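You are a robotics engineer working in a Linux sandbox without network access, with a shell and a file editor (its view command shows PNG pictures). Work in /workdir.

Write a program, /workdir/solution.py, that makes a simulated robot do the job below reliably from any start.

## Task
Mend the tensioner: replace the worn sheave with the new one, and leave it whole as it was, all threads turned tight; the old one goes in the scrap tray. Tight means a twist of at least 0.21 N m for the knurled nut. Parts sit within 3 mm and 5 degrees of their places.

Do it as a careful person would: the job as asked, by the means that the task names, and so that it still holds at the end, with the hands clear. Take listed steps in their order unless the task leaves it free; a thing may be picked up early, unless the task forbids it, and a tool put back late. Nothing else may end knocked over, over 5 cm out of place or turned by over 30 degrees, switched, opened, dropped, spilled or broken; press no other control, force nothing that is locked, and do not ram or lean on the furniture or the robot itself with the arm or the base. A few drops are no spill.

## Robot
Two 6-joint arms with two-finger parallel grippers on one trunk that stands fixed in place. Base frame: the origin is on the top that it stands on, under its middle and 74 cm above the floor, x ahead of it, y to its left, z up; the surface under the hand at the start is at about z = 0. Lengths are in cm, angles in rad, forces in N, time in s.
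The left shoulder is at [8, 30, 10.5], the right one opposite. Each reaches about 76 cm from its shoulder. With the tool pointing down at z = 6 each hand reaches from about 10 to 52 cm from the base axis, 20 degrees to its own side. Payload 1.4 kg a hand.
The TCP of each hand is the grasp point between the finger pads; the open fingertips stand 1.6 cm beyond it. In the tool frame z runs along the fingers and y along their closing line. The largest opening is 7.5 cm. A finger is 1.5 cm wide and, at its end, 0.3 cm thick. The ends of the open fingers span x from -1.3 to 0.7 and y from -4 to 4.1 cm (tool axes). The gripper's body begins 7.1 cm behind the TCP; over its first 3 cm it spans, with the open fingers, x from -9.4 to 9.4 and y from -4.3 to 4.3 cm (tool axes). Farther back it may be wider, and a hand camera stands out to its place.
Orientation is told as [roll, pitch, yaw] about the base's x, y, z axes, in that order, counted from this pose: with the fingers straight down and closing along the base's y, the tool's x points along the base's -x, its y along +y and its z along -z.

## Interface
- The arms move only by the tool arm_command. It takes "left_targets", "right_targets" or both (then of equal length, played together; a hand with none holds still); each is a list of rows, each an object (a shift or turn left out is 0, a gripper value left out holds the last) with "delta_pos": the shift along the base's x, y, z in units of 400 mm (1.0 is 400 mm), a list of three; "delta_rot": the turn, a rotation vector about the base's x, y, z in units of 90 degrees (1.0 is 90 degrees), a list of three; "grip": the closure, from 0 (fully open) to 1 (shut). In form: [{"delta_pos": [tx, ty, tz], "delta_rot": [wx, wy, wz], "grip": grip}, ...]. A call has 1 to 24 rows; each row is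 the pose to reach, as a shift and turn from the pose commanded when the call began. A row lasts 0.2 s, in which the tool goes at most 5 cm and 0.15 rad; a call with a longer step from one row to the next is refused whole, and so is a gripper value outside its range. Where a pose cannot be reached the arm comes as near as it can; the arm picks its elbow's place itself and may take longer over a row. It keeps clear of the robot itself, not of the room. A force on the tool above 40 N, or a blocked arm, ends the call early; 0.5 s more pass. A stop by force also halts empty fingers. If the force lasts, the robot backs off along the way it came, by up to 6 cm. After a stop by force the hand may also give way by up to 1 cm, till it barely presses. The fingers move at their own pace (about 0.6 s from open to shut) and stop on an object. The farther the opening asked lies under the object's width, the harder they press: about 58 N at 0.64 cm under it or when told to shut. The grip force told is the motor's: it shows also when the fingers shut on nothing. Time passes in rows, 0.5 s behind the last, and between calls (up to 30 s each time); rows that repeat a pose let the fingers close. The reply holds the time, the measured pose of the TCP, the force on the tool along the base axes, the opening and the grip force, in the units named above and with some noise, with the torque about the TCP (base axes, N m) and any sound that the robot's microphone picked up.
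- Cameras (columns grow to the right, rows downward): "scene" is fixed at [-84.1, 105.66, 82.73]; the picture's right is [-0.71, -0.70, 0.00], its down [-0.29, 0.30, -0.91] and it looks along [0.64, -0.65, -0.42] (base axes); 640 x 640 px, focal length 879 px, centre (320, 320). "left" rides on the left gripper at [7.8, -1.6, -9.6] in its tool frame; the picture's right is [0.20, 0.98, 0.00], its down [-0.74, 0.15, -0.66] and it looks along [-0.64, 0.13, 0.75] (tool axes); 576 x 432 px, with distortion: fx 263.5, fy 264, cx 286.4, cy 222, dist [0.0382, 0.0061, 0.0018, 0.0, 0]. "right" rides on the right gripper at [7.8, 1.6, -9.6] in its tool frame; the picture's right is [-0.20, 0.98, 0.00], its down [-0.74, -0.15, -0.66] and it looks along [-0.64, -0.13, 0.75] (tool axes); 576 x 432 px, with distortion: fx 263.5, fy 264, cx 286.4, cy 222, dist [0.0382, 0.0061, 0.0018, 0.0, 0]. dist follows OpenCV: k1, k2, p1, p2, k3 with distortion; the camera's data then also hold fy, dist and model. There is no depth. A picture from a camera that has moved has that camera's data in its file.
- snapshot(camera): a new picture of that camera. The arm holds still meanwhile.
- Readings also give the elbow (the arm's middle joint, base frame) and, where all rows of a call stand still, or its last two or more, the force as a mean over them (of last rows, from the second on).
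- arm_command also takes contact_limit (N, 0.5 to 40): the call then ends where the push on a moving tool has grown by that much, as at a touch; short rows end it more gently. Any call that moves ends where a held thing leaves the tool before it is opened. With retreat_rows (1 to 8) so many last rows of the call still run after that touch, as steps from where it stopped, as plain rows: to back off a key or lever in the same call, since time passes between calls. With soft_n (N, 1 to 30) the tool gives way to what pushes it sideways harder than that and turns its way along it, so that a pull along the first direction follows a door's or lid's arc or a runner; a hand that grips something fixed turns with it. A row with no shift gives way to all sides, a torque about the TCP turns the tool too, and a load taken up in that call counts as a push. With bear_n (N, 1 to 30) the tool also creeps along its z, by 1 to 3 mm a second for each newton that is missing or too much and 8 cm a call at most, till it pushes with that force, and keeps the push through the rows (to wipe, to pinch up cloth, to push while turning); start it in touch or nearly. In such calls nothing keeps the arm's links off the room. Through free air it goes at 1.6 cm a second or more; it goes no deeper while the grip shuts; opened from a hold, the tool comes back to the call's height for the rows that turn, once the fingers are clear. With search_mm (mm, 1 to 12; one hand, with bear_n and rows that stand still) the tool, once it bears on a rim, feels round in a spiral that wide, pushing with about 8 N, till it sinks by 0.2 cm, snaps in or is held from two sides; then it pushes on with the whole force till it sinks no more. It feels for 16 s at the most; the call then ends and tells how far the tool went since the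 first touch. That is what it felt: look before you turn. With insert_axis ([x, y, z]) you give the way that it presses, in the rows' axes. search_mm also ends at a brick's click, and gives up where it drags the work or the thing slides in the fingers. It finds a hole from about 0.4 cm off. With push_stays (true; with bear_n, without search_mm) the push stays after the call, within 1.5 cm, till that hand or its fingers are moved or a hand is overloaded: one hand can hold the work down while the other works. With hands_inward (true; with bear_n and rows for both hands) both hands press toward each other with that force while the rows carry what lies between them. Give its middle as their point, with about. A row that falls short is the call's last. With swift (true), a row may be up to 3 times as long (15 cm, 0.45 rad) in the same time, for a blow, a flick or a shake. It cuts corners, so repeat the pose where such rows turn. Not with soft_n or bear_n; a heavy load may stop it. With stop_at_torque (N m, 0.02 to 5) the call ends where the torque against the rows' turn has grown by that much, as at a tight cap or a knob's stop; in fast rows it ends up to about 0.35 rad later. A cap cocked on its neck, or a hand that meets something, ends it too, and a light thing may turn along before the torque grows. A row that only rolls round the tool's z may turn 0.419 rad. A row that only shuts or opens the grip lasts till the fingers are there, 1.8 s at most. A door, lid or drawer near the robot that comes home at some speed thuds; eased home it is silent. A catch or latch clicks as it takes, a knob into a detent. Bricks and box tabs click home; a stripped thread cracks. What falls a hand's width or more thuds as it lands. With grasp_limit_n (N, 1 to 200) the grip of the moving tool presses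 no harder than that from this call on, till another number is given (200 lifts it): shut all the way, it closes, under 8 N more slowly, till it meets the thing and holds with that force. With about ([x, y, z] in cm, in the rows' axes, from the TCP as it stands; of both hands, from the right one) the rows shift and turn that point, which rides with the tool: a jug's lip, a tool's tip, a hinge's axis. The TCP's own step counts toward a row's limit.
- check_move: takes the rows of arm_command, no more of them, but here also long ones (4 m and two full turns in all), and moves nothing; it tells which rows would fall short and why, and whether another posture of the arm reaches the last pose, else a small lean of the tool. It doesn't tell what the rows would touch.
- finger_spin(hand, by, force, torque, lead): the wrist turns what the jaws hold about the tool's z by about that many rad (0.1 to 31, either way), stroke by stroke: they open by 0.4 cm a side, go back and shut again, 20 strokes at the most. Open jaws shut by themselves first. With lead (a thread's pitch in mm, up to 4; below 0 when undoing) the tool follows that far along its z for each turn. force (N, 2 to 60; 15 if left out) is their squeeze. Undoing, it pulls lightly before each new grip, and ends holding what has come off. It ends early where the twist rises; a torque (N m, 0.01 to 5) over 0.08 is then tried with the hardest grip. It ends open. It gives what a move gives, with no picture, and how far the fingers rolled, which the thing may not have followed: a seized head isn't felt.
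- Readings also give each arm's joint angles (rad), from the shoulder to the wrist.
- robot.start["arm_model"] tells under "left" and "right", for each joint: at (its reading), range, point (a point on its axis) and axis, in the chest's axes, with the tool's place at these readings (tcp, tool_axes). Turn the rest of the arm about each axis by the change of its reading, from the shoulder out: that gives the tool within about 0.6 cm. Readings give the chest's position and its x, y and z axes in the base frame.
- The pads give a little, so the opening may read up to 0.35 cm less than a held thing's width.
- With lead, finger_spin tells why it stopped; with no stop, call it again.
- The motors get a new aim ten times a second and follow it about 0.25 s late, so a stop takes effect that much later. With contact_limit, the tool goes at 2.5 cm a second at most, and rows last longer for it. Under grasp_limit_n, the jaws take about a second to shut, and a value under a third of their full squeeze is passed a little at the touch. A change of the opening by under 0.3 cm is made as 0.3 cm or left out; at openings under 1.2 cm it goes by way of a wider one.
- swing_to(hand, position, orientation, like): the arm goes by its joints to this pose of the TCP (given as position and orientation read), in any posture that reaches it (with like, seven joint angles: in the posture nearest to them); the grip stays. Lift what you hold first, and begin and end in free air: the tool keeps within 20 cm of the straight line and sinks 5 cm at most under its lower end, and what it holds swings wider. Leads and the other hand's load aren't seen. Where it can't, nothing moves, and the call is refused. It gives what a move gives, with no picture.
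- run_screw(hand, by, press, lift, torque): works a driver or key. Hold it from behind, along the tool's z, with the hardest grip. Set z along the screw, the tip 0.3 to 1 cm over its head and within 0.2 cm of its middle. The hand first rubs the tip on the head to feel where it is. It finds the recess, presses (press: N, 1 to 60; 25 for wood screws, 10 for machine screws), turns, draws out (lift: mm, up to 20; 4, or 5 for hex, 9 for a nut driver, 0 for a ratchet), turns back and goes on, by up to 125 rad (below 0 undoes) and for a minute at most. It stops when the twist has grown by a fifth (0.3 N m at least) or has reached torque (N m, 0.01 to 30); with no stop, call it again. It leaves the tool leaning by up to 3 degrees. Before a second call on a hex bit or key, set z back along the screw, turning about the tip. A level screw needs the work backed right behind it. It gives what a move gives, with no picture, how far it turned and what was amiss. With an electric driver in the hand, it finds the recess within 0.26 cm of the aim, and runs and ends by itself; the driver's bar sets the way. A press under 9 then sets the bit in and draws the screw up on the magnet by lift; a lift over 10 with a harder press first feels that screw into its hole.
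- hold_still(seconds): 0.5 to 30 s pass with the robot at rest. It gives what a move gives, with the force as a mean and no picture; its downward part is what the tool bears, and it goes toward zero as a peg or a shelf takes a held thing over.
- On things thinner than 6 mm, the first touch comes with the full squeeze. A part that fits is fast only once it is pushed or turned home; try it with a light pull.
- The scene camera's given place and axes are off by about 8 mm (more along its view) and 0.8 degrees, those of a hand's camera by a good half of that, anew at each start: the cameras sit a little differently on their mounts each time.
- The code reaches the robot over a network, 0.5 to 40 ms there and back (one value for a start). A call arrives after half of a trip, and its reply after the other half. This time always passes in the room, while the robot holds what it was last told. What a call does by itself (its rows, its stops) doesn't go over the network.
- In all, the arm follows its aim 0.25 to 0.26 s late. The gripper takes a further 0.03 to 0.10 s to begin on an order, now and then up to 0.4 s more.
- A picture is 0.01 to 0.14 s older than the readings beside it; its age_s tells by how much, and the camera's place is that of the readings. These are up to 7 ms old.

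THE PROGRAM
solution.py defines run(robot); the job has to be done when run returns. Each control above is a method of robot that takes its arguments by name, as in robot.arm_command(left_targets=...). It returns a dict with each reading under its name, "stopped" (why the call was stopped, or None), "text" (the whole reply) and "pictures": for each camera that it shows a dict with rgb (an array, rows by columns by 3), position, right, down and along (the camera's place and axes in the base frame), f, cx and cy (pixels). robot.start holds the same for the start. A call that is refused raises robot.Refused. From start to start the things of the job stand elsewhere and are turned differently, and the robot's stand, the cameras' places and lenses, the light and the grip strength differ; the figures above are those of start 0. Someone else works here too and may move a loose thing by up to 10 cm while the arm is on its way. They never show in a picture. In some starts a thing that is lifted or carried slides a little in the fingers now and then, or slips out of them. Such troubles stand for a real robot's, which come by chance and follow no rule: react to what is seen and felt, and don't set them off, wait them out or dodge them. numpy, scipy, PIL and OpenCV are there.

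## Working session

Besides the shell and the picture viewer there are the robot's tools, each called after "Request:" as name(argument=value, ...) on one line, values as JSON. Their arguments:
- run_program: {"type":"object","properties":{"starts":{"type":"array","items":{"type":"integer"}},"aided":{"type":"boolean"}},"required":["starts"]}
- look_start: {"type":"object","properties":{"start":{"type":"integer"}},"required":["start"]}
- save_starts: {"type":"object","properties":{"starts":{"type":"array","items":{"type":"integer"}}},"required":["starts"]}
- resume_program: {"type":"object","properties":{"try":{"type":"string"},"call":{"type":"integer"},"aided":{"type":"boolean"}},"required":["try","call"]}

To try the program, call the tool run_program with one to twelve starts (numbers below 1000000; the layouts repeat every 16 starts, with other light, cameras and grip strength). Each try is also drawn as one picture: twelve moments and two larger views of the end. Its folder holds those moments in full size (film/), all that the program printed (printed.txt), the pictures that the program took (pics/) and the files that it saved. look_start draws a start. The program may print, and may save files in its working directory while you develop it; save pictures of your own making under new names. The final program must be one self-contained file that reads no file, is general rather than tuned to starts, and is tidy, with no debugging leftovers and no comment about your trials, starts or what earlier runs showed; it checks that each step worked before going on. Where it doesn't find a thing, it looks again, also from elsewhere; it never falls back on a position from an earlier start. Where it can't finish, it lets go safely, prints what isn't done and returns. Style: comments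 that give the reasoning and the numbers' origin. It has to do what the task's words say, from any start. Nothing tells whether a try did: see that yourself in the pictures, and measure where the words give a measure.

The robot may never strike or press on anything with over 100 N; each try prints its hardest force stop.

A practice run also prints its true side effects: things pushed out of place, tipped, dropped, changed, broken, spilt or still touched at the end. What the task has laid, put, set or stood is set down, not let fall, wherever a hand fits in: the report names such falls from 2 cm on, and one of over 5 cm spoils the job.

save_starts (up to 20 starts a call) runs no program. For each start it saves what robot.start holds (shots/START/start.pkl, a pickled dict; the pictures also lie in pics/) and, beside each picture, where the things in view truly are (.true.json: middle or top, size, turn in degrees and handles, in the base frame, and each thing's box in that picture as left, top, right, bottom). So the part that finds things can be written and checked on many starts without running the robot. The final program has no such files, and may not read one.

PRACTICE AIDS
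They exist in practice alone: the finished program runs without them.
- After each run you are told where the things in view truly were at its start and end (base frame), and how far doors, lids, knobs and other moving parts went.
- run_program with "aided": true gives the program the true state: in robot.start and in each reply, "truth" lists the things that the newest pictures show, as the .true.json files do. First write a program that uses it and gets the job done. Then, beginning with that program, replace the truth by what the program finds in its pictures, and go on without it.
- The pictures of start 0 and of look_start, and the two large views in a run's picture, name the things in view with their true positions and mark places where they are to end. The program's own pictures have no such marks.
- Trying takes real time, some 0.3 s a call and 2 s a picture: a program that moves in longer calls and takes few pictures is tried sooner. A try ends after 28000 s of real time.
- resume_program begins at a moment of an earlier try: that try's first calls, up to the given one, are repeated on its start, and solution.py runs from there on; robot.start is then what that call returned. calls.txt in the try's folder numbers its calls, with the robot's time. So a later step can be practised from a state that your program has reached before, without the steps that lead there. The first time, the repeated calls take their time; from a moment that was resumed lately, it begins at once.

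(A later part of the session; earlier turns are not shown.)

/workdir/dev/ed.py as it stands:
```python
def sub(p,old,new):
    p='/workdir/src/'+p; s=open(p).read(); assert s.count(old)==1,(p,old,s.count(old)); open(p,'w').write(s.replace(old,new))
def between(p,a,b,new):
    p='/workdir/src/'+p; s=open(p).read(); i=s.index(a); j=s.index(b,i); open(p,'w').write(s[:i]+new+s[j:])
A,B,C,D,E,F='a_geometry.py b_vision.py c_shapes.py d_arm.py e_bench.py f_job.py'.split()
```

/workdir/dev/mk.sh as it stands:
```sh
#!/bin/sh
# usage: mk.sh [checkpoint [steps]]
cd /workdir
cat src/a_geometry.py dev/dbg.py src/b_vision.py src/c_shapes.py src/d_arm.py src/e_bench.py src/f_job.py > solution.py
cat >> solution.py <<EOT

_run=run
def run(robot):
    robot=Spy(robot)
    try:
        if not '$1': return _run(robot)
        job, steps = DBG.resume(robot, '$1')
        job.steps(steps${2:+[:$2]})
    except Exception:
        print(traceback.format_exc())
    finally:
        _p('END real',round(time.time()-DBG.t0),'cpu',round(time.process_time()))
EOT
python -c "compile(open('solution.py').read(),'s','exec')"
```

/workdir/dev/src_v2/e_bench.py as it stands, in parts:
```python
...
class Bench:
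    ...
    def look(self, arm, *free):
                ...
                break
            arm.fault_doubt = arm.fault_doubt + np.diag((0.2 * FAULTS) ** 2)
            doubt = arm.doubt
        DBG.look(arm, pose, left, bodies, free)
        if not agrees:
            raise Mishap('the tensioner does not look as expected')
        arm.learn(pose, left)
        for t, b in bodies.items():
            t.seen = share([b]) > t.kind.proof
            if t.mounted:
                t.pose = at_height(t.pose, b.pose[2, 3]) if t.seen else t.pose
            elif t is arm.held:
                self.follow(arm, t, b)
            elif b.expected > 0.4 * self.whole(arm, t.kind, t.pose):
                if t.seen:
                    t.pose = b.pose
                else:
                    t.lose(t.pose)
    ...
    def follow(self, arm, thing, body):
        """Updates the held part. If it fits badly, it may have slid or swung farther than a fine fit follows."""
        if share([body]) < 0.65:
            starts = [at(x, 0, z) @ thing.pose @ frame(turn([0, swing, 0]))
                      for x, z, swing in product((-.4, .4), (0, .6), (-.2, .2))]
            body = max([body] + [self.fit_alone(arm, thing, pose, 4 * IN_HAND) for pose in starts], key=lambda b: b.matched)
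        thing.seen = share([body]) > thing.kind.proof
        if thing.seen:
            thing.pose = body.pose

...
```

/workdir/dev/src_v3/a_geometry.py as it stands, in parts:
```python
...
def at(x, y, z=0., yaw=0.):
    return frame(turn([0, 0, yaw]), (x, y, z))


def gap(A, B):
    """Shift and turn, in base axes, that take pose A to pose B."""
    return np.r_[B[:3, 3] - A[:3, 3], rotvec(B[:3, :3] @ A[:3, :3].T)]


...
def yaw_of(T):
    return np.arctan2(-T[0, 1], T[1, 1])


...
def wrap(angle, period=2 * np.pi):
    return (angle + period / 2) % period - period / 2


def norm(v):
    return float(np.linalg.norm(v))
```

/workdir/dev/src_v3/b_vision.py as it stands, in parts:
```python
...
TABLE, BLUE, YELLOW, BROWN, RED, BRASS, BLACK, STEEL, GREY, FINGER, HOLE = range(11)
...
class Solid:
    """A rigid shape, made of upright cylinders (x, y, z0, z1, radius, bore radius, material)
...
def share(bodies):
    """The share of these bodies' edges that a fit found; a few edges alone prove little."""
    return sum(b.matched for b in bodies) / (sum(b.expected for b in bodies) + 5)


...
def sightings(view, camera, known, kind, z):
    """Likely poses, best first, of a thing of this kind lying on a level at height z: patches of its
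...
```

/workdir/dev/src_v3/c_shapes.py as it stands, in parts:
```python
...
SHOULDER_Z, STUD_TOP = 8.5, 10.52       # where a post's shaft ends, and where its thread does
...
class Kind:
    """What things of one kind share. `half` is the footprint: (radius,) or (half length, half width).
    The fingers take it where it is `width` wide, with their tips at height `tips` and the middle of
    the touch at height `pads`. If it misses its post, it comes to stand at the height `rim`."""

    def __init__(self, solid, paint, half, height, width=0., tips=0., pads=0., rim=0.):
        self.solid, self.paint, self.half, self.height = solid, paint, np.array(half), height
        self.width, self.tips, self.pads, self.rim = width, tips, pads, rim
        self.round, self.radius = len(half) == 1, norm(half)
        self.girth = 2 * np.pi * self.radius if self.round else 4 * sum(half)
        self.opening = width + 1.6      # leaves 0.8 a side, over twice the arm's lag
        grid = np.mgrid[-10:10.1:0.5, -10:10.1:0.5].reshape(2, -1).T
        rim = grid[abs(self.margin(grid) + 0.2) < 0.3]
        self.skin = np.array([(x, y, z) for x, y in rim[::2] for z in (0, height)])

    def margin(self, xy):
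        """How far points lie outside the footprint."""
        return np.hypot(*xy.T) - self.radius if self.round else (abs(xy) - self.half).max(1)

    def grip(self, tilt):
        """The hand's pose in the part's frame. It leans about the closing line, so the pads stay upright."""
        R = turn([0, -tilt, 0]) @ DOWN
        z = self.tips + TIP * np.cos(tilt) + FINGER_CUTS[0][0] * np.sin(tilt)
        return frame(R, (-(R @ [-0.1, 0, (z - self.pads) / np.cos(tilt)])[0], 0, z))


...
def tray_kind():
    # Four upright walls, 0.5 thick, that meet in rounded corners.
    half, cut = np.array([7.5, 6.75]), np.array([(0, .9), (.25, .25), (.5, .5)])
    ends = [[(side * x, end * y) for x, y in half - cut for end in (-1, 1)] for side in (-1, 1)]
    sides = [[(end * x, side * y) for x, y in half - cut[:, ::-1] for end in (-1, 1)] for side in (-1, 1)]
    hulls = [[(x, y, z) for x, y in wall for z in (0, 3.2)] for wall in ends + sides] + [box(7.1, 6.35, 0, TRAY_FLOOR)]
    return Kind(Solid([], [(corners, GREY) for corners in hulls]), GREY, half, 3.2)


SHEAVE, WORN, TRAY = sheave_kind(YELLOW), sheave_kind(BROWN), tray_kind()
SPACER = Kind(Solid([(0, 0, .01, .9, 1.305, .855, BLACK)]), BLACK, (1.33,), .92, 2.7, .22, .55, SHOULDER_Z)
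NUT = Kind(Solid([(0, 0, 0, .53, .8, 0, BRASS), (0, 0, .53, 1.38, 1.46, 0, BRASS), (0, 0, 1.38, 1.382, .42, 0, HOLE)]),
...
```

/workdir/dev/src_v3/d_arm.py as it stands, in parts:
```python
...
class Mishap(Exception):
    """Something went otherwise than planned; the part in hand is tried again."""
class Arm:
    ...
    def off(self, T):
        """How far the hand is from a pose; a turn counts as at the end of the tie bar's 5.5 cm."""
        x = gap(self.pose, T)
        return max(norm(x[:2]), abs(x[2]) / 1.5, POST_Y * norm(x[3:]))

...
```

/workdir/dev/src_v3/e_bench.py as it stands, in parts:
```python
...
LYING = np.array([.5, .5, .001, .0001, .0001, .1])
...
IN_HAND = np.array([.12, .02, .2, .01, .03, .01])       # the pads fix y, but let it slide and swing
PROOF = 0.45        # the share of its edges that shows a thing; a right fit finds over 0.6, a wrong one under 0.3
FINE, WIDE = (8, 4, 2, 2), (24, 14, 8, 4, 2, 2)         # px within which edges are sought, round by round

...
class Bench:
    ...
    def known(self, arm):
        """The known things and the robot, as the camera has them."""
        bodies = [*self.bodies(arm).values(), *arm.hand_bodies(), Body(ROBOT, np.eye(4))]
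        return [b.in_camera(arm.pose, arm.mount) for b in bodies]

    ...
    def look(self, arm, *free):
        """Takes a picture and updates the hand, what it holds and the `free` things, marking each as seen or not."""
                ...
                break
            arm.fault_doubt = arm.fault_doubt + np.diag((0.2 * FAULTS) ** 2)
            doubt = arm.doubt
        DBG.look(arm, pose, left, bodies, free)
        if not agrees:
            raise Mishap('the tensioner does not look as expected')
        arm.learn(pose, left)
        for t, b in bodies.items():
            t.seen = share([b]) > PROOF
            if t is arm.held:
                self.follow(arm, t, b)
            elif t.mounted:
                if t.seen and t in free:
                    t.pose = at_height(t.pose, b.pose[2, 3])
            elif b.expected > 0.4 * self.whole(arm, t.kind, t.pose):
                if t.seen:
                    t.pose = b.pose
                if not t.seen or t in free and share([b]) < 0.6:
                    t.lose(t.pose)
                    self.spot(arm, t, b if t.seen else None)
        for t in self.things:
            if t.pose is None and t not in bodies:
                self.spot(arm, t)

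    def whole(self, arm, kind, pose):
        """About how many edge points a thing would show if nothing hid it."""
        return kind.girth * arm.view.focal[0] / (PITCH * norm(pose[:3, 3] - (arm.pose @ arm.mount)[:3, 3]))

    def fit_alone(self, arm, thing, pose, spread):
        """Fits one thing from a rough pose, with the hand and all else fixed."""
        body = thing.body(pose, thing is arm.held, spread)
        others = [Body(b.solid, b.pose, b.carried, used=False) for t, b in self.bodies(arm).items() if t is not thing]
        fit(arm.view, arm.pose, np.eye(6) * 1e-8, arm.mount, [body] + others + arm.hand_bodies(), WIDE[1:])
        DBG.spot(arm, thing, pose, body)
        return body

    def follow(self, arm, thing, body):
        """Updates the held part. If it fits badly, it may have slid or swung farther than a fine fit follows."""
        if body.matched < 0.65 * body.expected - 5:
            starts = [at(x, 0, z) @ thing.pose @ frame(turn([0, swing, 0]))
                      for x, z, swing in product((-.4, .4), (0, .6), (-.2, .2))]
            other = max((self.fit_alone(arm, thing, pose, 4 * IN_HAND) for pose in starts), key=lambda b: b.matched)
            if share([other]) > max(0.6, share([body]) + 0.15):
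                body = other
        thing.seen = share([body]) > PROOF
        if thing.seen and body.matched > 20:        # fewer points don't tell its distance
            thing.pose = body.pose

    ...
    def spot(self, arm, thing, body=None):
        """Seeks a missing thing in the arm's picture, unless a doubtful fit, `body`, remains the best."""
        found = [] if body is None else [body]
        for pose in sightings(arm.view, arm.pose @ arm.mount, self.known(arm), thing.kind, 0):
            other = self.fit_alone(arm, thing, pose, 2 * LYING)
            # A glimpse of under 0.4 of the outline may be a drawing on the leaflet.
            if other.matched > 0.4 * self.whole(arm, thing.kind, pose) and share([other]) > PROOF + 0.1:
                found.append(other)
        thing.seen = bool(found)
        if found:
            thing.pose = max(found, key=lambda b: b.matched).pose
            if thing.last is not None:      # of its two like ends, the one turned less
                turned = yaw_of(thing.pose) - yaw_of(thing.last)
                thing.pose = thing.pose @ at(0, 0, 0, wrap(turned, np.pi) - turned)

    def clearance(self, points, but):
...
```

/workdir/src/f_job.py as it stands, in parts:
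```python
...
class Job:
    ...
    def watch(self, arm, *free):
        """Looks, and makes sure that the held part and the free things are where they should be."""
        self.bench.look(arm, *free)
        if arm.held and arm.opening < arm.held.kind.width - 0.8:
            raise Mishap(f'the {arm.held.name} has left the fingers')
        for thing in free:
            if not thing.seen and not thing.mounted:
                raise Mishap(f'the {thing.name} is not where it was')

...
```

```bash
cd /workdir; cat dev/dbg.py dev/off.py dev/mkx.sh dev/exp5.py; cat dev/ctx.sh; ls dev; ls runs | tail -22
```

```text
import pickle, os, time, sys, traceback
np.set_printoptions(suppress=True, linewidth=220, precision=2)
_say=print
_log=open('log.txt','a')
def print(*a,**k): _say(*a,**k); _say('!!!',*a,**k,file=_log,flush=True)
def _p(*a,**k): _say(*a,**k,file=_log,flush=True)
class DBG:
    n=0; last=None; base=0; reply=None; t0=time.time()
    @staticmethod
    def fit(view,edges,off,found,seen): DBG.last=(view,edges,off,found,seen)
    @staticmethod
    def draw(tag='',sc=1.5,path=None):
        view,e,off,found,seen=DBG.last
        im=cv2.resize(np.clip(view.rgb*view.white,0,255).astype(np.uint8)[:,:,::-1],None,fx=sc,fy=sc,interpolation=cv2.INTER_CUBIC)
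        for u,s,n,o,g in zip(e.uv,seen,e.normal,off,found):
            p=s-n*o
            q=tuple(np.round(((p+.5)*sc-.5)*16).astype(int))
            cv2.circle(im,q,16,((0,255,0) if abs(o)<1.2 else (255,255,0)) if g else (255,0,255),-1,cv2.LINE_AA,4)
        if path: cv2.imwrite(path,im); return
        os.makedirs('fit',exist_ok=True)
        cv2.imwrite(f'fit/{DBG.n:03d}_{tag}.jpg',im,[cv2.IMWRITE_JPEG_QUALITY,80]); DBG.n+=1
    @staticmethod
    def call(arm): return DBG.base+getattr(arm.robot,'_n',0)
    @staticmethod
    def extra(r): return [l for l in r['text'].split('\n') if not (l.startswith(('t:','left_','right_','chest')) or 'joints allow' in l)]
    @staticmethod
    def sent(arm,r,T,options):
        x=gap(T,arm.read); P=arm.pose
        _p(f"   [{DBG.call(arm)}] t={r['t']} {arm.name[0]} pos",P[:3,3],'spin',round(np.degrees(arm.spin(P))),'lag',x[:3],np.degrees(x[3:]).round(1),'F',np.array(r[arm.name+'_ft_force']),'w',arm.opening,r[arm.name+'_finger_force'],options or '',r['stopped'] or '',DBG.extra(r) or '')
    @staticmethod
    def look(arm,pose,left,bodies,free):
        s=gap(arm.pose,pose); DBG.draw(arm.name[0]+str(DBG.call(arm)))
        fixed=[b for t,b in bodies.items() if t.mounted]
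        K={id(v):k for k,v in globals().items() if isinstance(v,Kind)}
        with open('looks.pkl','ab') as f: pickle.dump(dict(n=DBG.n-1,shot=DBG.shots-1,call=DBG.call(arm),arm=arm.name,pose=pose,prior=arm.pose,doubt=arm.doubt,read=arm.read,joints=arm.joints,mount=arm.mount,opening=arm.opening,truth=DBG.reply.get('truth'),
            things=[dict(name=t.name,kind=K[id(t.kind)],before=t.pose,pose=b.pose,held=b.carried,mounted=t.mounted,spread=b.spread,matched=b.matched,expected=b.expected) for t,b in bodies.items()]),f)
        _p(f'  look {DBG.n-1} [{DBG.call(arm)}] {arm.name[0]} pos',pose[:3,3],'surprise',s[:3],np.degrees(s[3:]).round(1),'sd',np.sqrt(np.diag(left))[:3].max().round(2),f'{sum(b.matched for b in fixed)}/{sum(b.expected for b in fixed)}',
           *[f'| {t.name} {b.matched}/{b.expected} {(pose@b.pose if b.carried else b.pose)[:3,3]}'+(f' ax {np.degrees((pose@b.pose)[:2,2]).round(1)} in {b.pose[:3,3]}' if b.carried else '')+('' if t.kind.round else f' yaw {np.degrees(yaw_of(pose@b.pose if b.carried else b.pose)):.1f}') for t,b in bodies.items() if b.spread is not None])
    @staticmethod
    def spot(arm,thing,pose,body):
        DBG.draw('spot'); _p(f'  spot {DBG.n-1}',thing.name,pose[:3,3],'->',body.pose[:3,3],f'yaw {np.degrees(yaw_of(body.pose)):.0f} {body.matched}/{body.expected}')
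    @staticmethod
    def note(*a): _p('      ',*a)
    @staticmethod
    def step(job,steps):
        n=DBG.call(job.arms[0])-1
        _p('STEP',steps[0][0].name,steps[0][1],'call',n,'real',round(time.time()-DBG.t0),'cpu',round(time.process_time()))
        th=job.bench.things; K={id(v):k for k,v in globals().items() if isinstance(v,Kind)}
        d=dict(call=n,W=job.bench.plate.pose,bare=job.bench.bare,things=[{**t.__dict__,'kind':K[id(t.kind)]} for t in th],steps=[(th.index(t),p) for t,p in steps],
               arms=[{k:v for k,v in a.__dict__.items() if k not in('robot','view','held')} for a in job.arms])
        pickle.dump(d,open(f'ck_{n}.pkl','wb'))
    @staticmethod
    def resume(robot,path):
        d=pickle.load(open('/workdir/runs/'+path,'rb')); job=Job.__new__(Job); job.arms=[]; DBG.base=d['call']
        for v in d['arms']:
            a=Arm.__new__(Arm); a.__dict__.update(v); a.robot=robot; a.held=None; job.arms.append(a)
        b=job.bench=Bench(); b.assemble(d['W']); b.bare=d['bare']
        for t,v in zip(b.things,d['things']): t.__dict__.update({**v,'kind':globals()[v['kind']]})
        P={p:p for p in(PARK,SCRAP,SEAT)}
        return job,[(b.things[i],P[p]) for i,p in d['steps']]
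class Spy:
    def __init__(s,r): s._r=r
    def __getattr__(s,k): return getattr(s._r,k)
    def snapshot(s,**k):
        r=DBG.reply=s._r.snapshot(**k); DBG.shots=getattr(DBG,'shots',0)+1
        old=getattr(DBG,'truth',{}); DBG.truth=old; new=[]
        for t in r.get('truth') or []:
            if 'centre' in t:
                key=(t['name'],tuple(t['centre']),t['tilt'])
                if key not in old: old[key]=1; new.append(f"{t['name']} {t['centre']} y{t['yaw']} t{t['tilt']}")
        if new: _p('      truth:','; '.join(new))
        return r
import pickle,glob,sys,os,json
_cwd=os.getcwd(); os.chdir('/tmp')
exec(''.join(open('/workdir/'+f).read() for f in ['src/a_geometry.py','dev/dbg.py','src/b_vision.py','src/c_shapes.py','src/d_arm.py','src/e_bench.py','src/f_job.py']))
os.chdir(_cwd); print=_say
@lru_cache(None)
def shots(run): return sorted((f[:-4] for f in glob.glob(run+'/pics/*.png') if not os.path.basename(f).startswith('000')),key=lambda f:int(os.path.basename(f).split('_')[0]))
def picture(run,shot):
    b=shots(run)[shot]; d=json.load(open(b+'.json')); d['rgb']=cv2.imread(b+'.png')[:,:,::-1]; return d
def looks(run):
    out=[]
    with open(run+'/looks.pkl','rb') as f:
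        while True:
            try: out.append(pickle.load(f))
            except EOFError: return out
def view_of(run,L): return View(picture(run,L['shot']))
def bodies_of(L,key='pose'):
    return [Body(globals()[t['kind']].solid,t[key],t['held'],t['spread'],t['mounted'] or t['spread'] is not None) for t in L['things']]+[Body(s,np.eye(4),True,used=False) for s in hand_solids(round(L['opening'],1))]
#!/bin/sh
# usage: mkx.sh experiment.py  (defines exp(robot))
cd /workdir
cat src/a_geometry.py dev/dbg.py src/b_vision.py src/c_shapes.py src/d_arm.py src/e_bench.py src/f_job.py $1 > solution.py
cat >> solution.py <<EOT

def run(robot):
    try: exp(Spy(robot))
    except Exception: print(traceback.format_exc())
EOT
python -c "compile(open('solution.py').read(),'s','exec')"
def exp(robot):
    job,steps=DBG.resume(robot,'032_start3210/ck_215.pkl')
    b=job.bench; bar=b.bar
    try: job.carry(bar,PARK)
    except Mishap as m: print(m); job.recover()
    job.search(bar)
    arm=job.arms[0]
    _p('bar',bar.pose[:3,3],yaw_of(bar.pose)/DEG)
    for press in (0.6,1.0):
        g=raised(BAR.grip(8*DEG),BAR.height-BAR.tips)
        job.travel(arm,at_height(bar.pose,CROSS_Z)@g,0)
        arm.go(raised(bar.pose,4)@g); job.watch(arm,bar)
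        job.settle(arm,lambda: raised(bar.pose,1)@g,.3,bar)
        arm.steer(raised(bar.pose,-press)@g,.3); job.watch(arm,bar)
        arm.line(at(-2,0)@arm.aim,.4); job.watch(arm)
        arm.go(raised(arm.pose,5)); job.watch(arm)
        job.search(bar)
        _p('bar',bar.pose[:3,3],yaw_of(bar.pose)/DEG)
    # off-centre grips
    for dx in (2.5,4.5):
        g=at(dx,0)@BAR.grip(8*DEG)
        job.take(bar,arm,g,bar.pose)
        _p('swing',dx,np.degrees((arm.pose@bar.pose)[:2,2]))
        arm.line(at(0,2)@arm.aim); arm.line(at(0,-2)@arm.aim); job.watch(arm)
        _p('swing',dx,np.degrees((arm.pose@bar.pose)[:2,2]))
        P=at_height(upright(arm.pose@bar.pose),0)
        job.set_down(arm,lambda:P)
#!/bin/sh
# ctx.sh run pattern before after : log round an event, without the per-thing details
grep -m${5:-1} -B$3 -A$4 -e "$2" /workdir/runs/$1/log.txt | sed -E 's/ surprise.* sd / sd /; s/\| [a-z ]*[0-9]+\/[0-9]+ \[[^]]*\]( yaw [-0-9.]+)? *(\||$)/|/g; s/\| [a-z ]*[0-9]+\/[0-9]+ \[[^]]*\]( yaw [-0-9.]+)? *(\||$)/|/g; s/\|+ *$//; s/ +/ /g; s/; the commanded.*//' | cut -c1-${W:-220}
base.py
bias.py
cal1.pkl
cal1.py
cal2.pkl
cal2.py
cal3.pkl
cal3.py
cal4.py
ctx.sh
dbg.py
dist.py
ed.py
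err1.py
err2.py
ev1.py
ev2.py
ev3.py
ev4.py
exp4.py
exp5.py
explore1.py
explore2.py
explore3.py
kin.py
last.sh
main.py
mk.sh
mkx.sh
mont.py
off.py
paint.py
pairs.py
rough.py
src_old
src_v2
src_v3
sum.sh
tri.py
vis0.py
zoom.py
030_start2
030_start7
030_start8
031_start17
031_start18
031_start19
031_start20
031_start21
031_start23
032_start123459
032_start1606
032_start2409
032_start3210
032_start4011
032_start4812
032_start5613
032_start6414
032_start7215
032_start8000
032_start8808
032_start99991
033_start3210
```

```bash
cd /workdir; cat > /tmp/e1.py <<'EOF'
exec(open('/workdir/dev/ed.py').read())
sub(C,"""    the touch at height `pads`. If it misses its post, it comes to stand at the height `rim`.\"\"\"

    def __init__(self, solid, paint, half, height, width=0., tips=0., pads=0., rim=0.):
        self.solid, self.paint, self.half, self.height = solid, paint, np.array(half), height
        self.width, self.tips, self.pads, self.rim = width, tips, pads, rim
""","""    the touch at height `pads`. If it misses its post, it comes to stand at the height `rim`.
    `proof` is the share of its edges that shows it: a right fit finds over 0.6, a wrong one under 0.3.\"\"\"

    def __init__(self, solid, paint, half, height, width=0., tips=0., pads=0., rim=0., proof=0.45):
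        self.solid, self.paint, self.half, self.height = solid, paint, np.array(half), height
        self.width, self.tips, self.pads, self.rim, self.proof = width, tips, pads, rim, proof
""")
sub(C,"""    return Kind(Solid([], [(corners, GREY) for corners in hulls]), GREY, half, 3.2)""",
"""    # In shade it is hardly darker than the bench: a right fit may find only 0.37 of its edges, a wrong one 0.18.
    return Kind(Solid([], [(corners, GREY) for corners in hulls]), GREY, half, 3.2, proof=0.25)""")
sub(C,"2.7, .22, .55, SHOULDER_Z","2.7, .25, .55, SHOULDER_Z")
sub(D,"abs(x[2]) / 1.5","abs(x[2]) / 1.2")
sub(E,"PROOF = 0.45        # the share of its edges that shows a thing; a right fit finds over 0.6, a wrong one under 0.3\n","")
sub(E,"t.seen = share([b]) > PROOF\n            if t is","t.seen = share([b]) > t.kind.proof\n            if t is")
sub(E,"t in free and share([b]) < 0.6:","t in free and share([b]) < t.kind.proof + 0.15:")
sub(E,"thing.seen = share([body]) > PROOF","thing.seen = share([body]) > thing.kind.proof")
sub(E,"""        found = [] if body is None else [body]
        for pose in sightings(arm.view, arm.pose @ arm.mount, self.known(arm), thing.kind, 0):
            other = self.fit_alone(arm, thing, pose, 2 * LYING)
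            # A glimpse of under 0.4 of the outline may be a drawing on the leaflet.
            if other.matched > 0.4 * self.whole(arm, thing.kind, pose) and share([other]) > PROOF + 0.1:
""","""        kind, found = thing.kind, [] if body is None else [body]
        for pose in sightings(arm.view, arm.pose @ arm.mount, self.known(arm), kind, 0):
            other = self.fit_alone(arm, thing, pose, 2 * LYING)
            # A mere glimpse of the outline may be a drawing on the leaflet.
            glimpse = min(0.4, kind.proof + 0.05) * self.whole(arm, kind, pose)
            if other.matched > glimpse and share([other]) > kind.proof + 0.1:
""")
sub(E,"""            if thing.last is not None:      # of its two like ends, the one turned less
                turned = yaw_of(thing.pose) - yaw_of(thing.last)
                thing.pose = thing.pose @ at(0, 0, 0, wrap(turned, np.pi) - turned)
""","""            if thing.last is not None:      # of the turnings that look alike, the nearest to the last
                turned = yaw_of(thing.pose) - yaw_of(thing.last)
                thing.pose = thing.pose @ at(0, 0, 0, (0 if kind.round else wrap(turned, np.pi)) - turned)
""")
sub(F,"""        self.bench.look(arm, *free)
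        if arm.held and arm.opening < arm.held.kind.width - 0.8:
            raise Mishap(f'the {arm.held.name} has left the fingers')
        for thing in free:
            if not thing.seen and not thing.mounted:
""","""        before = [thing.pose for thing in free]
        self.bench.look(arm, *free)
        if arm.held and arm.opening < arm.held.kind.width - 0.8:
            raise Mishap(f'the {arm.held.name} has left the fingers')
        for thing, pose in zip(free, before):
            if not thing.mounted and (not thing.seen or norm(gap(pose, thing.pose)[:3]) > 2):
""")
EOF
python /tmp/e1.py; sh dev/mk.sh; cat dev/dist.py
```

```text
# disturbances as the program saw them
import pickle,sys,glob,numpy as np
np.set_printoptions(suppress=True, linewidth=200, precision=2)
def looks(run):
    out=[]
    with open(run+'/looks.pkl','rb') as f:
        while True:
            try: out.append(pickle.load(f))
            except EOFError: return out
for run in sorted(glob.glob(f'/workdir/runs/{sys.argv[1]}_*')):
    Ls=looks(run); msg=[]; last={}
    for L in Ls:
        for t in L['things']:
            if t['mounted']: last.pop(t['name'],None); continue
            k=t['name']; p=t['before']
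            if k in last and last[k][0]==t['held']:
                D=np.linalg.inv(last[k][1])@p; d=np.linalg.norm(D[:3,3]); sw=np.degrees(np.arccos(min(1,D[2,2])))
                if (t['held'] and (d>.25 or sw>4)) or d>1.5: msg.append(f"look {L['n']} {k} {'slid' if t['held'] else 'moved'} {D[:3,3]} sw {sw:.0f}")
            last[k]=(t['held'],p)
    print(run.split('/')[-1],*msg,sep='\n    ')
```

Request:
run_program(starts=[1606,123459,30000,30017,30034,30051,30068,30085,30102,30119,30136,30153], aided=true)

```text
start 1606: the program ran to its end; ended at 1110 s after 749 calls; force stops 0; side effects: none; picture: runs/034_start1606/film.png
truly, at the start (base frame, cm): sheave middle [30.5, -4.5, 3.0], turned -90.0 degrees; sheave middle [30.5, -15.5, 3.0], turned -90.0 degrees; sheave middle [30.5, -4.5, 6.3], turned -90.0 degrees; shaft spacer middle [30.5, -4.5, 8.0], turned -90.0 degrees; sheave middle [17.6, 12.3, 1.2], turned 13.0 degrees; tie bar middle [30.5, -10.0, 9.0], turned -90.0 degrees; knurled nut middle [30.5, -4.5, 10.2], turned -90.0 degrees; knurled nut middle [30.5, -15.5, 10.2], turned -90.0 degrees; worn sheave middle [30.5, -15.5, 6.3], turned -90.0 degrees; scrap top [23.8, -36.6, 0.4], turned -70.0 degrees; scrap tray middle [23.8, -36.6, 1.6], turned -70.0 degrees; tensioner leaflet middle [52.8, -9.0, 13.3], turned -86.0 degrees; sheave grease tin middle [68.0, 35.0, 3.8], turned -131.0 degrees; repair clipboard middle [63.0, -58.0, 0.6], turned -99.0 degrees
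truly, at the end (base frame, cm): sheave middle [30.5, -4.5, 3.0], turned -90.0 degrees; sheave middle [30.5, -15.5, 3.0], turned -90.0 degrees; sheave middle [30.5, -4.5, 6.3], turned -90.0 degrees; shaft spacer middle [30.5, -4.5, 8.0], turned -90.0 degrees; sheave middle [30.5, -15.5, 6.3], turned -34.0 degrees; shaft spacer middle [30.5, -15.5, 8.0], turned -89.0 degrees; tie bar middle [30.4, -10.1, 9.0], turned -90.0 degrees; knurled nut middle [20.3, -17.2, 1.4], turned 146.0 degrees; knurled nut middle [17.0, -22.3, 0.7], turned 60.0 degrees; worn sheave middle [23.9, -36.6, 1.6], turned -141.0 degrees; scrap top [23.8, -36.6, 0.4], turned -70.0 degrees; scrap tray middle [23.8, -36.6, 1.6], turned -70.0 degrees; tensioner leaflet middle [52.8, -9.0, 13.3], turned -86.0 degrees
Trying again: the tensioner does not look as expected.
Trying again: the tensioner does not look as expected.
Trying again: the tensioner does not look as expected.
Trying again: the tensioner does not look as expected.
Trying again: the tensioner does not look as expected.
Trying again: the right arm stopped: stopped in row 12 (right hand): the held thing left the tool; the commanded pose is now the measured one.
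Trying again: the left nut is nowhere to be seen.
Trying again: the left nut is nowhere to be seen.
Trying again: the left nut is nowhere to be seen.
Trying again: the left nut is nowhere to be seen.
Trying again: the left nut is nowhere to be seen.
Trying again: the left nut is nowhere to be seen.
Trying again: the left nut is nowhere to be seen.
Given up: the left nut could not be put on the tensioner. Not done: put the left nut on the tensioner; put the right nut on the tensioner.

start 123459: the program ran to its end; ended at 890 s after 642 calls; force stops 0; side effects: none; picture: runs/034_start123459/film.png
truly, at the start (base frame, cm): sheave middle [25.5, -4.5, 3.0], turned -90.0 degrees; sheave middle [25.5, -15.5, 3.0], turned -90.0 degrees; sheave middle [25.5, -4.5, 6.3], turned -90.0 degrees; sheave middle [14.2, 18.3, 1.2], turned -4.0 degrees; tie bar middle [25.5, -10.0, 9.0], turned -90.0 degrees; knurled nut middle [25.5, -4.5, 10.2], turned -90.0 degrees; knurled nut middle [25.5, -15.5, 10.2], turned -90.0 degrees; worn sheave middle [25.5, -15.5, 6.3], turned -90.0 degrees; scrap top [37.9, -32.0, 0.4], turned -93.0 degrees; scrap tray middle [37.9, -32.0, 1.6], turned -93.0 degrees; sheave grease tin middle [63.0, 35.0, 3.8], turned -131.0 degrees; tensioner leaflet middle [59.6, -7.3, 13.3], turned -90.0 degrees; repair clipboard middle [58.0, -58.0, 0.6], turned -99.0 degrees
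truly, at the end (base frame, cm): sheave middle [25.5, -4.5, 3.0], turned -90.0 degrees; sheave middle [25.5, -15.5, 3.0], turned -90.0 degrees; shaft spacer middle [25.5, -15.5, 4.7], turned -90.0 degrees; sheave middle [25.5, -4.5, 6.3], turned -90.0 degrees; sheave middle [25.5, -15.5, 6.3], turned -131.0 degrees; shaft spacer middle [25.5, -15.5, 8.0], turned -89.0 degrees; tie bar middle [25.5, -10.0, 9.0], turned -90.0 degrees; knurled nut middle [25.5, -4.5, 10.2], turned -178.0 degrees; knurled nut middle [25.5, -15.5, 10.2], turned 163.0 degrees; worn sheave middle [37.9, -32.0, 1.6], turned -122.0 degrees; scrap top [37.9, -32.0, 0.4], turned -93.0 degrees; scrap tray middle [37.9, -32.0, 1.6], turned -93.0 degrees; repair clipboard middle [58.0, -58.0, 0.6], turned -99.0 degrees
Trying again: the scrap tray is not where it was.

start 30000: the program ran to its end; ended at 882 s after 618 calls; force stops 0; side effects: none; picture: runs/034_start30000/film.png
truly, at the start (base frame, cm): sheave middle [25.5, 10.5, 3.0], turned -90.0 degrees; sheave middle [25.5, -0.5, 3.0], turned -90.0 degrees; sheave middle [25.5, 10.5, 6.3], turned -90.0 degrees; shaft spacer middle [25.5, 10.5, 8.0], turned -90.0 degrees; sheave middle [23.2, 32.9, 1.2], turned 83.0 degrees; shaft spacer middle [25.5, -0.5, 8.0], turned -90.0 degrees; tie bar middle [25.5, 5.0, 9.0], turned -90.0 degrees; knurled nut middle [25.5, 10.5, 10.2], turned -90.0 degrees; knurled nut middle [25.5, -0.5, 10.2], turned -90.0 degrees; worn sheave middle [25.5, -0.5, 6.3], turned -90.0 degrees; scrap top [21.2, -21.8, 0.4], turned -73.0 degrees; scrap tray middle [21.2, -21.8, 1.6], turned -73.0 degrees; repair clipboard middle [58.0, -43.0, 0.6], turned -99.0 degrees; tensioner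 leaflet middle [53.3, 1.0, 13.3], turned -78.0 degrees
truly, at the end (base frame, cm): sheave middle [25.5, 10.5, 3.0], turned -90.0 degrees; sheave middle [25.5, -0.5, 3.0], turned -90.0 degrees; sheave middle [25.5, 10.5, 6.3], turned -90.0 degrees; shaft spacer middle [25.5, 10.5, 8.0], turned -90.0 degrees; sheave middle [25.5, -0.5, 6.3], turned -44.0 degrees; shaft spacer middle [25.5, -0.5, 8.0], turned -93.0 degrees; tie bar middle [25.5, 5.1, 9.0], turned -90.0 degrees; knurled nut middle [25.5, 10.5, 10.2], turned 180.0 degrees; knurled nut middle [25.5, -0.5, 10.2], turned -173.0 degrees; worn sheave middle [20.9, -21.7, 1.6], turned -59.0 degrees; scrap top [21.2, -21.8, 0.4], turned -73.0 degrees; scrap tray middle [21.2, -21.8, 1.6], turned -73.0 degrees; repair clipboard middle [58.0, -43.0, 0.6], turned -99.0 degrees

start 30017: the program ran to its end; ended at 929 s after 649 calls; force stops 0; side effects: none; picture: runs/034_start30017/film.png
truly, at the start (base frame, cm): sheave middle [30.5, 0.5, 3.0], turned -90.0 degrees; sheave middle [30.5, -10.5, 3.0], turned -90.0 degrees; sheave middle [30.5, 0.5, 6.3], turned -90.0 degrees; shaft spacer middle [30.5, 0.5, 8.0], turned -90.0 degrees; sheave middle [31.9, 20.1, 1.2], turned 78.0 degrees; shaft spacer middle [30.5, -10.5, 8.0], turned -90.0 degrees; tie bar middle [30.5, -5.0, 9.0], turned -90.0 degrees; knurled nut middle [30.5, 0.5, 10.2], turned -90.0 degrees; knurled nut middle [30.5, -10.5, 10.2], turned -90.0 degrees; worn sheave middle [30.5, -10.5, 6.3], turned -90.0 degrees; scrap tray middle [23.9, -25.7, 1.6], turned -91.0 degrees; tensioner leaflet middle [56.4, -6.4, 13.3], turned -74.0 degrees; sheave grease tin middle [68.0, 40.0, 3.8], turned -131.0 degrees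; repair clipboard middle [63.0, -53.0, 0.6], turned -99.0 degrees
truly, at the end (base frame, cm): sheave middle [30.5, 0.5, 3.0], turned -90.0 degrees; sheave middle [30.5, -10.5, 3.0], turned -90.0 degrees; sheave middle [30.5, 0.5, 6.3], turned -90.0 degrees; shaft spacer middle [30.5, 0.5, 8.0], turned -90.0 degrees; sheave middle [30.5, -10.5, 6.3], turned 46.0 degrees; shaft spacer middle [30.5, -10.5, 8.0], turned -88.0 degrees; tie bar middle [30.4, -5.1, 9.0], turned -90.0 degrees; knurled nut middle [30.5, 0.5, 10.2], turned 168.0 degrees; knurled nut middle [30.5, -10.5, 10.2], turned 168.0 degrees; worn sheave middle [24.1, -25.7, 1.6], turned -86.0 degrees; scrap top [23.9, -25.7, 0.4], turned -91.0 degrees; scrap tray middle [23.9, -25.7, 1.6], turned -91.0 degrees; repair clipboard middle [63.0, -53.0, 0.6], turned -99.0 degrees

start 30034: the program ran to its end; ended at 908 s after 653 calls; force stops 0; side effects: none; picture: runs/034_start30034/film.png
truly, at the start (base frame, cm): sheave middle [30.5, 0.5, 3.0], turned -90.0 degrees; sheave middle [30.5, -10.5, 3.0], turned -90.0 degrees; sheave middle [30.5, 0.5, 6.3], turned -90.0 degrees; sheave middle [9.3, 12.9, 1.2], turned -123.0 degrees; tie bar middle [30.5, -5.0, 9.0], turned -90.0 degrees; knurled nut middle [30.5, 0.5, 10.2], turned -90.0 degrees; knurled nut middle [30.5, -10.5, 10.2], turned -90.0 degrees; worn sheave middle [30.5, -10.5, 6.3], turned -90.0 degrees; scrap top [22.5, -33.6, 0.4], turned -107.0 degrees; scrap tray middle [22.5, -33.6, 1.6], turned -107.0 degrees; sheave grease tin middle [68.0, 40.0, 3.8], turned -131.0 degrees; tensioner leaflet middle [63.3, 7.9, 13.3], turned -90.0 degrees; repair clipboard middle [63.0, -53.0, 0.6], turned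 -99.0 degrees
truly, at the end (base frame, cm): sheave middle [30.5, 0.5, 3.0], turned -90.0 degrees; sheave middle [30.5, -10.5, 3.0], turned -90.0 degrees; sheave middle [30.5, 0.5, 6.3], turned -90.0 degrees; shaft spacer middle [30.5, 0.5, 8.0], turned -90.0 degrees; sheave middle [30.5, -10.5, 6.3], turned 158.0 degrees; shaft spacer middle [30.5, -10.5, 8.0], turned -87.0 degrees; tie bar middle [30.5, -5.1, 9.0], turned -90.0 degrees; knurled nut middle [30.5, 0.5, 10.2], turned 173.0 degrees; knurled nut middle [30.5, -10.5, 10.2], turned 169.0 degrees; worn sheave middle [22.6, -33.6, 1.6], turned -110.0 degrees; scrap top [22.5, -33.6, 0.4], turned -107.0 degrees; scrap tray middle [22.5, -33.6, 1.6], turned -107.0 degrees; sheave grease tin middle [68.0, 40.0, 3.8], turned -131.0 degrees; repair clipboard middle [63.0, -53.0, 0.6], turned -99.0 degrees

start 30051: the program ran to its end; ended at 534 s after 413 calls; force stops 0; side effects: none; picture: runs/034_start30051/film.png
truly, at the start (base frame, cm): sheave middle [25.5, -4.5, 3.0], turned -90.0 degrees; sheave middle [25.5, -15.5, 3.0], turned -90.0 degrees; sheave middle [25.5, -4.5, 6.3], turned -90.0 degrees; shaft spacer middle [25.5, -4.5, 8.0], turned -90.0 degrees; sheave middle [14.2, 18.3, 1.2], turned -4.0 degrees; shaft spacer middle [25.5, -15.5, 8.0], turned -90.0 degrees; tie bar middle [25.5, -10.0, 9.0], turned -90.0 degrees; knurled nut middle [25.5, -4.5, 10.2], turned -90.0 degrees; knurled nut middle [25.5, -15.5, 10.2], turned -90.0 degrees; worn sheave middle [25.5, -15.5, 6.3], turned -90.0 degrees; scrap top [37.9, -32.0, 0.4], turned -93.0 degrees; scrap tray middle [37.9, -32.0, 1.6], turned -93.0 degrees; sheave grease tin middle [63.0, 35.0, 3.8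], turned -131.0 degrees; tensioner leaflet middle [59.6, -7.3, 13.3], turned -90.0 degrees; repair clipboard middle [58.0, -58.0, 0.6], turned -99.0 degrees
truly, at the end (base frame, cm): sheave middle [25.5, -4.5, 3.0], turned -90.0 degrees; sheave middle [25.5, -15.5, 3.0], turned -90.0 degrees; shaft spacer middle [25.5, -15.5, 4.7], turned -90.0 degrees; sheave middle [25.5, -4.5, 6.3], turned -90.0 degrees; shaft spacer middle [25.5, -4.5, 8.0], turned -90.0 degrees; sheave middle [25.5, -15.5, 6.3], turned -126.0 degrees; shaft spacer middle [25.5, -15.5, 8.0], turned -89.0 degrees; tie bar middle [1.5, -10.8, 0.5], turned -133.0 degrees; knurled nut middle [13.7, -13.4, 0.7], turned -80.0 degrees; knurled nut middle [15.2, -19.6, 0.7], turned -98.0 degrees; worn sheave middle [38.3, -32.0, 1.6], turned -129.0 degrees; scrap tray middle [37.9, -32.0, 1.6], turned -93.0 degrees; sheave grease tin middle [63.0, 35.0, 3.8], turned -131.0 degrees
Trying again: the tie bar is not where it was.
Trying again: no hand can get at the tie bar.
Trying again: no hand can get at the tie bar.
Trying again: no hand can get at the tie bar.
Trying again: no hand can get at the tie bar.
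Trying again: no hand can get at the tie bar.
Trying again: no hand can get at the tie bar.
Trying again: no hand can get at the tie bar.
Given up: the tie bar could not be put on the tensioner. Not done: put the tie bar on the tensioner; put the left nut on the tensioner; put the right nut on the tensioner.

start 30068: the program ran to its end; ended at 926 s after 636 calls; force stops 0; side effects: none; picture: runs/034_start30068/film.png
truly, at the start (base frame, cm): sheave middle [25.5, 0.5, 3.0], turned -90.0 degrees; sheave middle [25.5, -10.5, 3.0], turned -90.0 degrees; sheave middle [25.5, 0.5, 6.3], turned -90.0 degrees; shaft spacer middle [25.5, 0.5, 8.0], turned -90.0 degrees; sheave middle [9.0, 14.1, 1.2], turned -131.0 degrees; shaft spacer middle [25.5, -10.5, 8.0], turned -90.0 degrees; tie bar middle [25.5, -5.0, 9.0], turned -90.0 degrees; knurled nut middle [25.5, 0.5, 10.2], turned -90.0 degrees; knurled nut middle [25.5, -10.5, 10.2], turned -90.0 degrees; worn sheave middle [25.5, -10.5, 6.3], turned -90.0 degrees; scrap top [25.1, -28.5, 0.4], turned -88.0 degrees; scrap tray middle [25.1, -28.5, 1.6], turned -88.0 degrees; tensioner leaflet middle [49.1, 8.7, 13.3], turned -86.0 degrees; repair clipboard middle [58.0, -53.0, 0.6], turned -99.0 degrees; sheave grease tin middle [63.0, 40.0, 3.8], turned -131.0 degrees
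truly, at the end (base frame, cm): sheave middle [25.5, 0.5, 3.0], turned -90.0 degrees; sheave middle [25.5, -10.5, 3.0], turned -90.0 degrees; sheave middle [25.5, 0.5, 6.3], turned -90.0 degrees; shaft spacer middle [25.5, 0.5, 8.0], turned -90.0 degrees; sheave middle [25.5, -10.5, 6.3], turned 156.0 degrees; shaft spacer middle [25.5, -10.5, 8.0], turned -87.0 degrees; tie bar middle [25.5, -5.1, 9.0], turned -90.0 degrees; knurled nut middle [25.5, 0.5, 10.2], turned 144.0 degrees; knurled nut middle [25.5, -10.5, 10.2], turned 173.0 degrees; worn sheave middle [25.1, -28.4, 1.6], turned -130.0 degrees; scrap top [25.1, -28.5, 0.4], turned -88.0 degrees; scrap tray middle [25.1, -28.5, 1.6], turned -88.0 degrees; tensioner leaflet middle [49.1, 8.7, 13.3], turned -86.0 degrees; repair clipboard middle [58.0, -53.0, 0.6], turned -99.0 degrees

start 30085: the program ran to its end; ended at 921 s after 649 calls; force stops 0; side effects: none; picture: runs/034_start30085/film.png
truly, at the start (base frame, cm): sheave middle [30.5, 10.5, 3.0], turned -90.0 degrees; sheave middle [30.5, -0.5, 3.0], turned -90.0 degrees; sheave middle [30.5, 10.5, 6.3], turned -90.0 degrees; sheave middle [25.7, 25.6, 1.2], turned 142.0 degrees; tie bar middle [30.5, 5.0, 9.0], turned -90.0 degrees; knurled nut middle [30.5, 10.5, 10.2], turned -90.0 degrees; knurled nut middle [30.5, -0.5, 10.2], turned -90.0 degrees; worn sheave middle [30.5, -0.5, 6.3], turned -90.0 degrees; scrap tray middle [23.2, -23.8, 1.6], turned -76.0 degrees; tensioner leaflet middle [54.4, 2.7, 13.3], turned -108.0 degrees; repair clipboard middle [63.0, -43.0, 0.6], turned -99.0 degrees; sheave grease tin middle [68.0, 50.0, 3.8], turned -131.0 degrees
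truly, at the end (base frame, cm): sheave middle [30.5, 10.5, 3.0], turned -90.0 degrees; sheave middle [30.5, -0.5, 3.0], turned -90.0 degrees; sheave middle [30.5, 10.5, 6.3], turned -90.0 degrees; shaft spacer middle [30.5, 10.5, 8.0], turned -90.0 degrees; sheave middle [30.5, -0.5, 6.3], turned 78.0 degrees; shaft spacer middle [30.5, -0.5, 8.0], turned -90.0 degrees; tie bar middle [30.5, 5.0, 9.0], turned -90.0 degrees; knurled nut middle [30.5, 10.5, 10.2], turned -103.0 degrees; knurled nut middle [30.5, -0.5, 10.2], turned -138.0 degrees; worn sheave middle [23.6, -23.8, 1.6], turned -97.0 degrees; scrap top [23.2, -23.8, 0.4], turned -76.0 degrees; scrap tray middle [23.2, -23.8, 1.6], turned -76.0 degrees; sheave grease tin middle [68.0, 50.0, 3.8], turned -131.0 degrees; repair clipboard middle [63.0, -43.0, 0.6], turned -99.0 degrees
Trying again: the left nut is not where it was.

start 30102: the program ran to its end; ended at 711 s after 536 calls; force stops 0; side effects: none; picture: runs/034_start30102/film.png
truly, at the start (base frame, cm): sheave middle [30.5, -4.5, 3.0], turned -90.0 degrees; sheave middle [30.5, -15.5, 3.0], turned -90.0 degrees; sheave middle [30.5, -4.5, 6.3], turned -90.0 degrees; shaft spacer middle [30.5, -4.5, 8.0], turned -90.0 degrees; sheave middle [17.6, 12.3, 1.2], turned 13.0 degrees; shaft spacer middle [30.5, -15.5, 8.0], turned -90.0 degrees; tie bar middle [30.5, -10.0, 9.0], turned -90.0 degrees; knurled nut middle [30.5, -4.5, 10.2], turned -90.0 degrees; knurled nut middle [30.5, -15.5, 10.2], turned -90.0 degrees; worn sheave middle [30.5, -15.5, 6.3], turned -90.0 degrees; scrap top [23.8, -36.6, 0.4], turned -70.0 degrees; scrap tray middle [23.8, -36.6, 1.6], turned -70.0 degrees; tensioner leaflet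 middle [52.8, -9.0, 13.3], turned -86.0 degrees; sheave grease tin middle [68.0, 35.0, 3.8], turned -131.0 degrees; repair clipboard middle [63.0, -58.0, 0.6], turned -99.0 degrees
truly, at the end (base frame, cm): sheave middle [30.5, -4.5, 3.0], turned -90.0 degrees; sheave middle [30.5, -15.5, 3.0], turned -90.0 degrees; sheave middle [30.5, -4.5, 6.3], turned -90.0 degrees; shaft spacer middle [30.5, -4.5, 8.0], turned -90.0 degrees; sheave middle [30.5, -15.5, 6.3], turned -35.0 degrees; shaft spacer middle [30.5, -15.5, 8.0], turned -89.0 degrees; tie bar middle [30.4, -10.0, 9.0], turned -90.0 degrees; knurled nut middle [30.5, -4.5, 10.2], turned 173.0 degrees; knurled nut middle [14.3, -28.0, 0.7], turned 66.0 degrees; worn sheave middle [23.7, -36.6, 1.6], turned -140.0 degrees; scrap tray middle [23.8, -36.6, 1.6], turned -70.0 degrees; tensioner leaflet middle [52.8, -9.0, 13.3], turned -86.0 degrees; sheave grease tin middle [68.0, 35.0, 3.8], turned -131.0 degrees
Trying again: the right nut is not where it was.
Trying again: no hand can get at the right nut.
Trying again: no hand can get at the right nut.
Trying again: no hand can get at the right nut.
Trying again: no hand can get at the right nut.
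Trying again: no hand can get at the right nut.
Trying again: no hand can get at the right nut.
Trying again: no hand can get at the right nut.
Given up: the right nut could not be put on the tensioner. Not done: put the right nut on the tensioner.

start 30119: the program ran to its end; ended at 927 s after 651 calls; force stops 0; side effects: none; picture: runs/034_start30119/film.png
truly, at the start (base frame, cm): sheave middle [30.5, 15.5, 3.0], turned -90.0 degrees; sheave middle [30.5, 4.5, 3.0], turned -90.0 degrees; sheave middle [30.5, 15.5, 6.3], turned -90.0 degrees; sheave middle [28.9, 33.1, 1.2], turned 111.0 degrees; tie bar middle [30.5, 10.0, 9.0], turned -90.0 degrees; knurled nut middle [30.5, 15.5, 10.2], turned -90.0 degrees; knurled nut middle [30.5, 4.5, 10.2], turned -90.0 degrees; worn sheave middle [30.5, 4.5, 6.3], turned -90.0 degrees; scrap top [27.6, -11.7, 0.4], turned -102.0 degrees; tensioner leaflet middle [53.6, 21.3, 13.3], turned -100.0 degrees; scrap tray middle [27.6, -11.7, 1.6], turned -102.0 degrees; repair clipboard middle [63.0, -38.0, 0.6], turned -99.0 degrees; sheave grease tin middle [68.0, 55.0, 3.8], turned -131.0 degrees
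truly, at the end (base frame, cm): sheave middle [30.5, 15.5, 3.0], turned -90.0 degrees; sheave middle [30.5, 4.5, 3.0], turned -90.0 degrees; sheave middle [30.5, 15.5, 6.3], turned -90.0 degrees; shaft spacer middle [30.5, 15.5, 8.0], turned -90.0 degrees; sheave middle [30.5, 4.5, 6.3], turned 58.0 degrees; shaft spacer middle [30.5, 4.5, 8.0], turned -91.0 degrees; tie bar middle [30.4, 10.0, 9.0], turned -90.0 degrees; knurled nut middle [30.5, 15.5, 10.2], turned -33.0 degrees; knurled nut middle [30.5, 4.5, 10.2], turned 175.0 degrees; worn sheave middle [27.8, -11.6, 1.6], turned -105.0 degrees; scrap top [27.6, -11.7, 0.4], turned -102.0 degrees; scrap tray middle [27.6, -11.7, 1.6], turned -102.0 degrees; tensioner leaflet middle [53.6, 21.3, 13.3], turned -100.0 degrees; repair clipboard middle [63.0, -38.0, 0.6], turned -99.0 degrees

start 30136: the program ran to its end; ended at 863 s after 605 calls; force stops 0; side effects: none; picture: runs/034_start30136/film.png
truly, at the start (base frame, cm): sheave middle [30.5, -4.5, 3.0], turned -90.0 degrees; sheave middle [30.5, -15.5, 3.0], turned -90.0 degrees; sheave middle [30.5, -4.5, 6.3], turned -90.0 degrees; sheave middle [13.3, 10.5, 1.2], turned -22.0 degrees; tie bar middle [30.5, -10.0, 9.0], turned -90.0 degrees; knurled nut middle [30.5, -4.5, 10.2], turned -90.0 degrees; knurled nut middle [30.5, -15.5, 10.2], turned -90.0 degrees; worn sheave middle [30.5, -15.5, 6.3], turned -90.0 degrees; scrap top [22.8, -36.3, 0.4], turned -81.0 degrees; scrap tray middle [22.8, -36.3, 1.6], turned -81.0 degrees; tensioner leaflet middle [60.0, -14.9, 13.3], turned -102.0 degrees; sheave grease tin middle [68.0, 35.0, 3.8], turned -131.0 degrees; repair clipboard middle [63.0, -58.0, 0.6], turned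 -99.0 degrees
truly, at the end (base frame, cm): sheave middle [30.5, -4.5, 3.0], turned -90.0 degrees; sheave middle [30.5, -15.5, 3.0], turned -90.0 degrees; sheave middle [30.5, -4.5, 6.3], turned -90.0 degrees; sheave middle [30.5, -15.5, 6.3], turned -72.0 degrees; tie bar middle [30.4, -10.0, 9.0], turned -90.0 degrees; knurled nut middle [30.5, -4.5, 10.2], turned 179.0 degrees; knurled nut middle [30.5, -15.5, 10.2], turned 161.0 degrees; worn sheave middle [22.8, -36.3, 1.6], turned -112.0 degrees; scrap top [22.8, -36.3, 0.4], turned -81.0 degrees; scrap tray middle [22.8, -36.3, 1.6], turned -81.0 degrees; tensioner leaflet middle [60.0, -14.9, 13.3], turned -102.0 degrees; sheave grease tin middle [68.0, 35.0, 3.8], turned -131.0 degrees

start 30153: the program ran to its end; ended at 945 s after 653 calls; force stops 0; side effects: none; picture: runs/034_start30153/film.png
truly, at the start (base frame, cm): sheave middle [30.5, 5.5, 3.0], turned -90.0 degrees; sheave middle [30.5, -5.5, 3.0], turned -90.0 degrees; sheave middle [30.5, 5.5, 6.3], turned -90.0 degrees; shaft spacer middle [30.5, 5.5, 8.0], turned -90.0 degrees; sheave middle [27.8, 22.6, 1.2], turned -116.0 degrees; shaft spacer middle [30.5, -5.5, 8.0], turned -90.0 degrees; tie bar middle [30.5, 0.0, 9.0], turned -90.0 degrees; knurled nut middle [30.5, 5.5, 10.2], turned -90.0 degrees; knurled nut middle [30.5, -5.5, 10.2], turned -90.0 degrees; worn sheave middle [30.5, -5.5, 6.3], turned -90.0 degrees; tensioner leaflet middle [52.3, 9.9, 13.3], turned -89.0 degrees; scrap tray middle [20.1, -23.0, 1.6], turned -84.0 degrees; repair clipboard middle [63.0, -48.0, 0.6], turned -99.0 degrees; sheave grease tin middle [68.0, 45.0, 3.8], turned -131.0 degrees
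truly, at the end (base frame, cm): sheave middle [30.5, 5.5, 3.0], turned -90.0 degrees; sheave middle [30.5, -5.5, 3.0], turned -90.0 degrees; sheave middle [30.5, 5.5, 6.3], turned -90.0 degrees; shaft spacer middle [30.5, 5.5, 8.0], turned -90.0 degrees; sheave middle [30.5, -5.5, 6.3], turned 148.0 degrees; shaft spacer middle [30.5, -5.5, 8.0], turned -91.0 degrees; tie bar middle [30.4, 0.0, 9.0], turned -90.0 degrees; knurled nut middle [30.5, 5.5, 10.2], turned -178.0 degrees; knurled nut middle [30.5, -5.5, 10.2], turned -178.0 degrees; worn sheave middle [20.1, -22.9, 1.6], turned -45.0 degrees; scrap tray middle [20.1, -23.0, 1.6], turned -84.0 degrees; tensioner leaflet middle [52.3, 9.9, 13.3], turned -89.0 degrees; repair clipboard middle [63.0, -48.0, 0.6], turned -99.0 degrees
```

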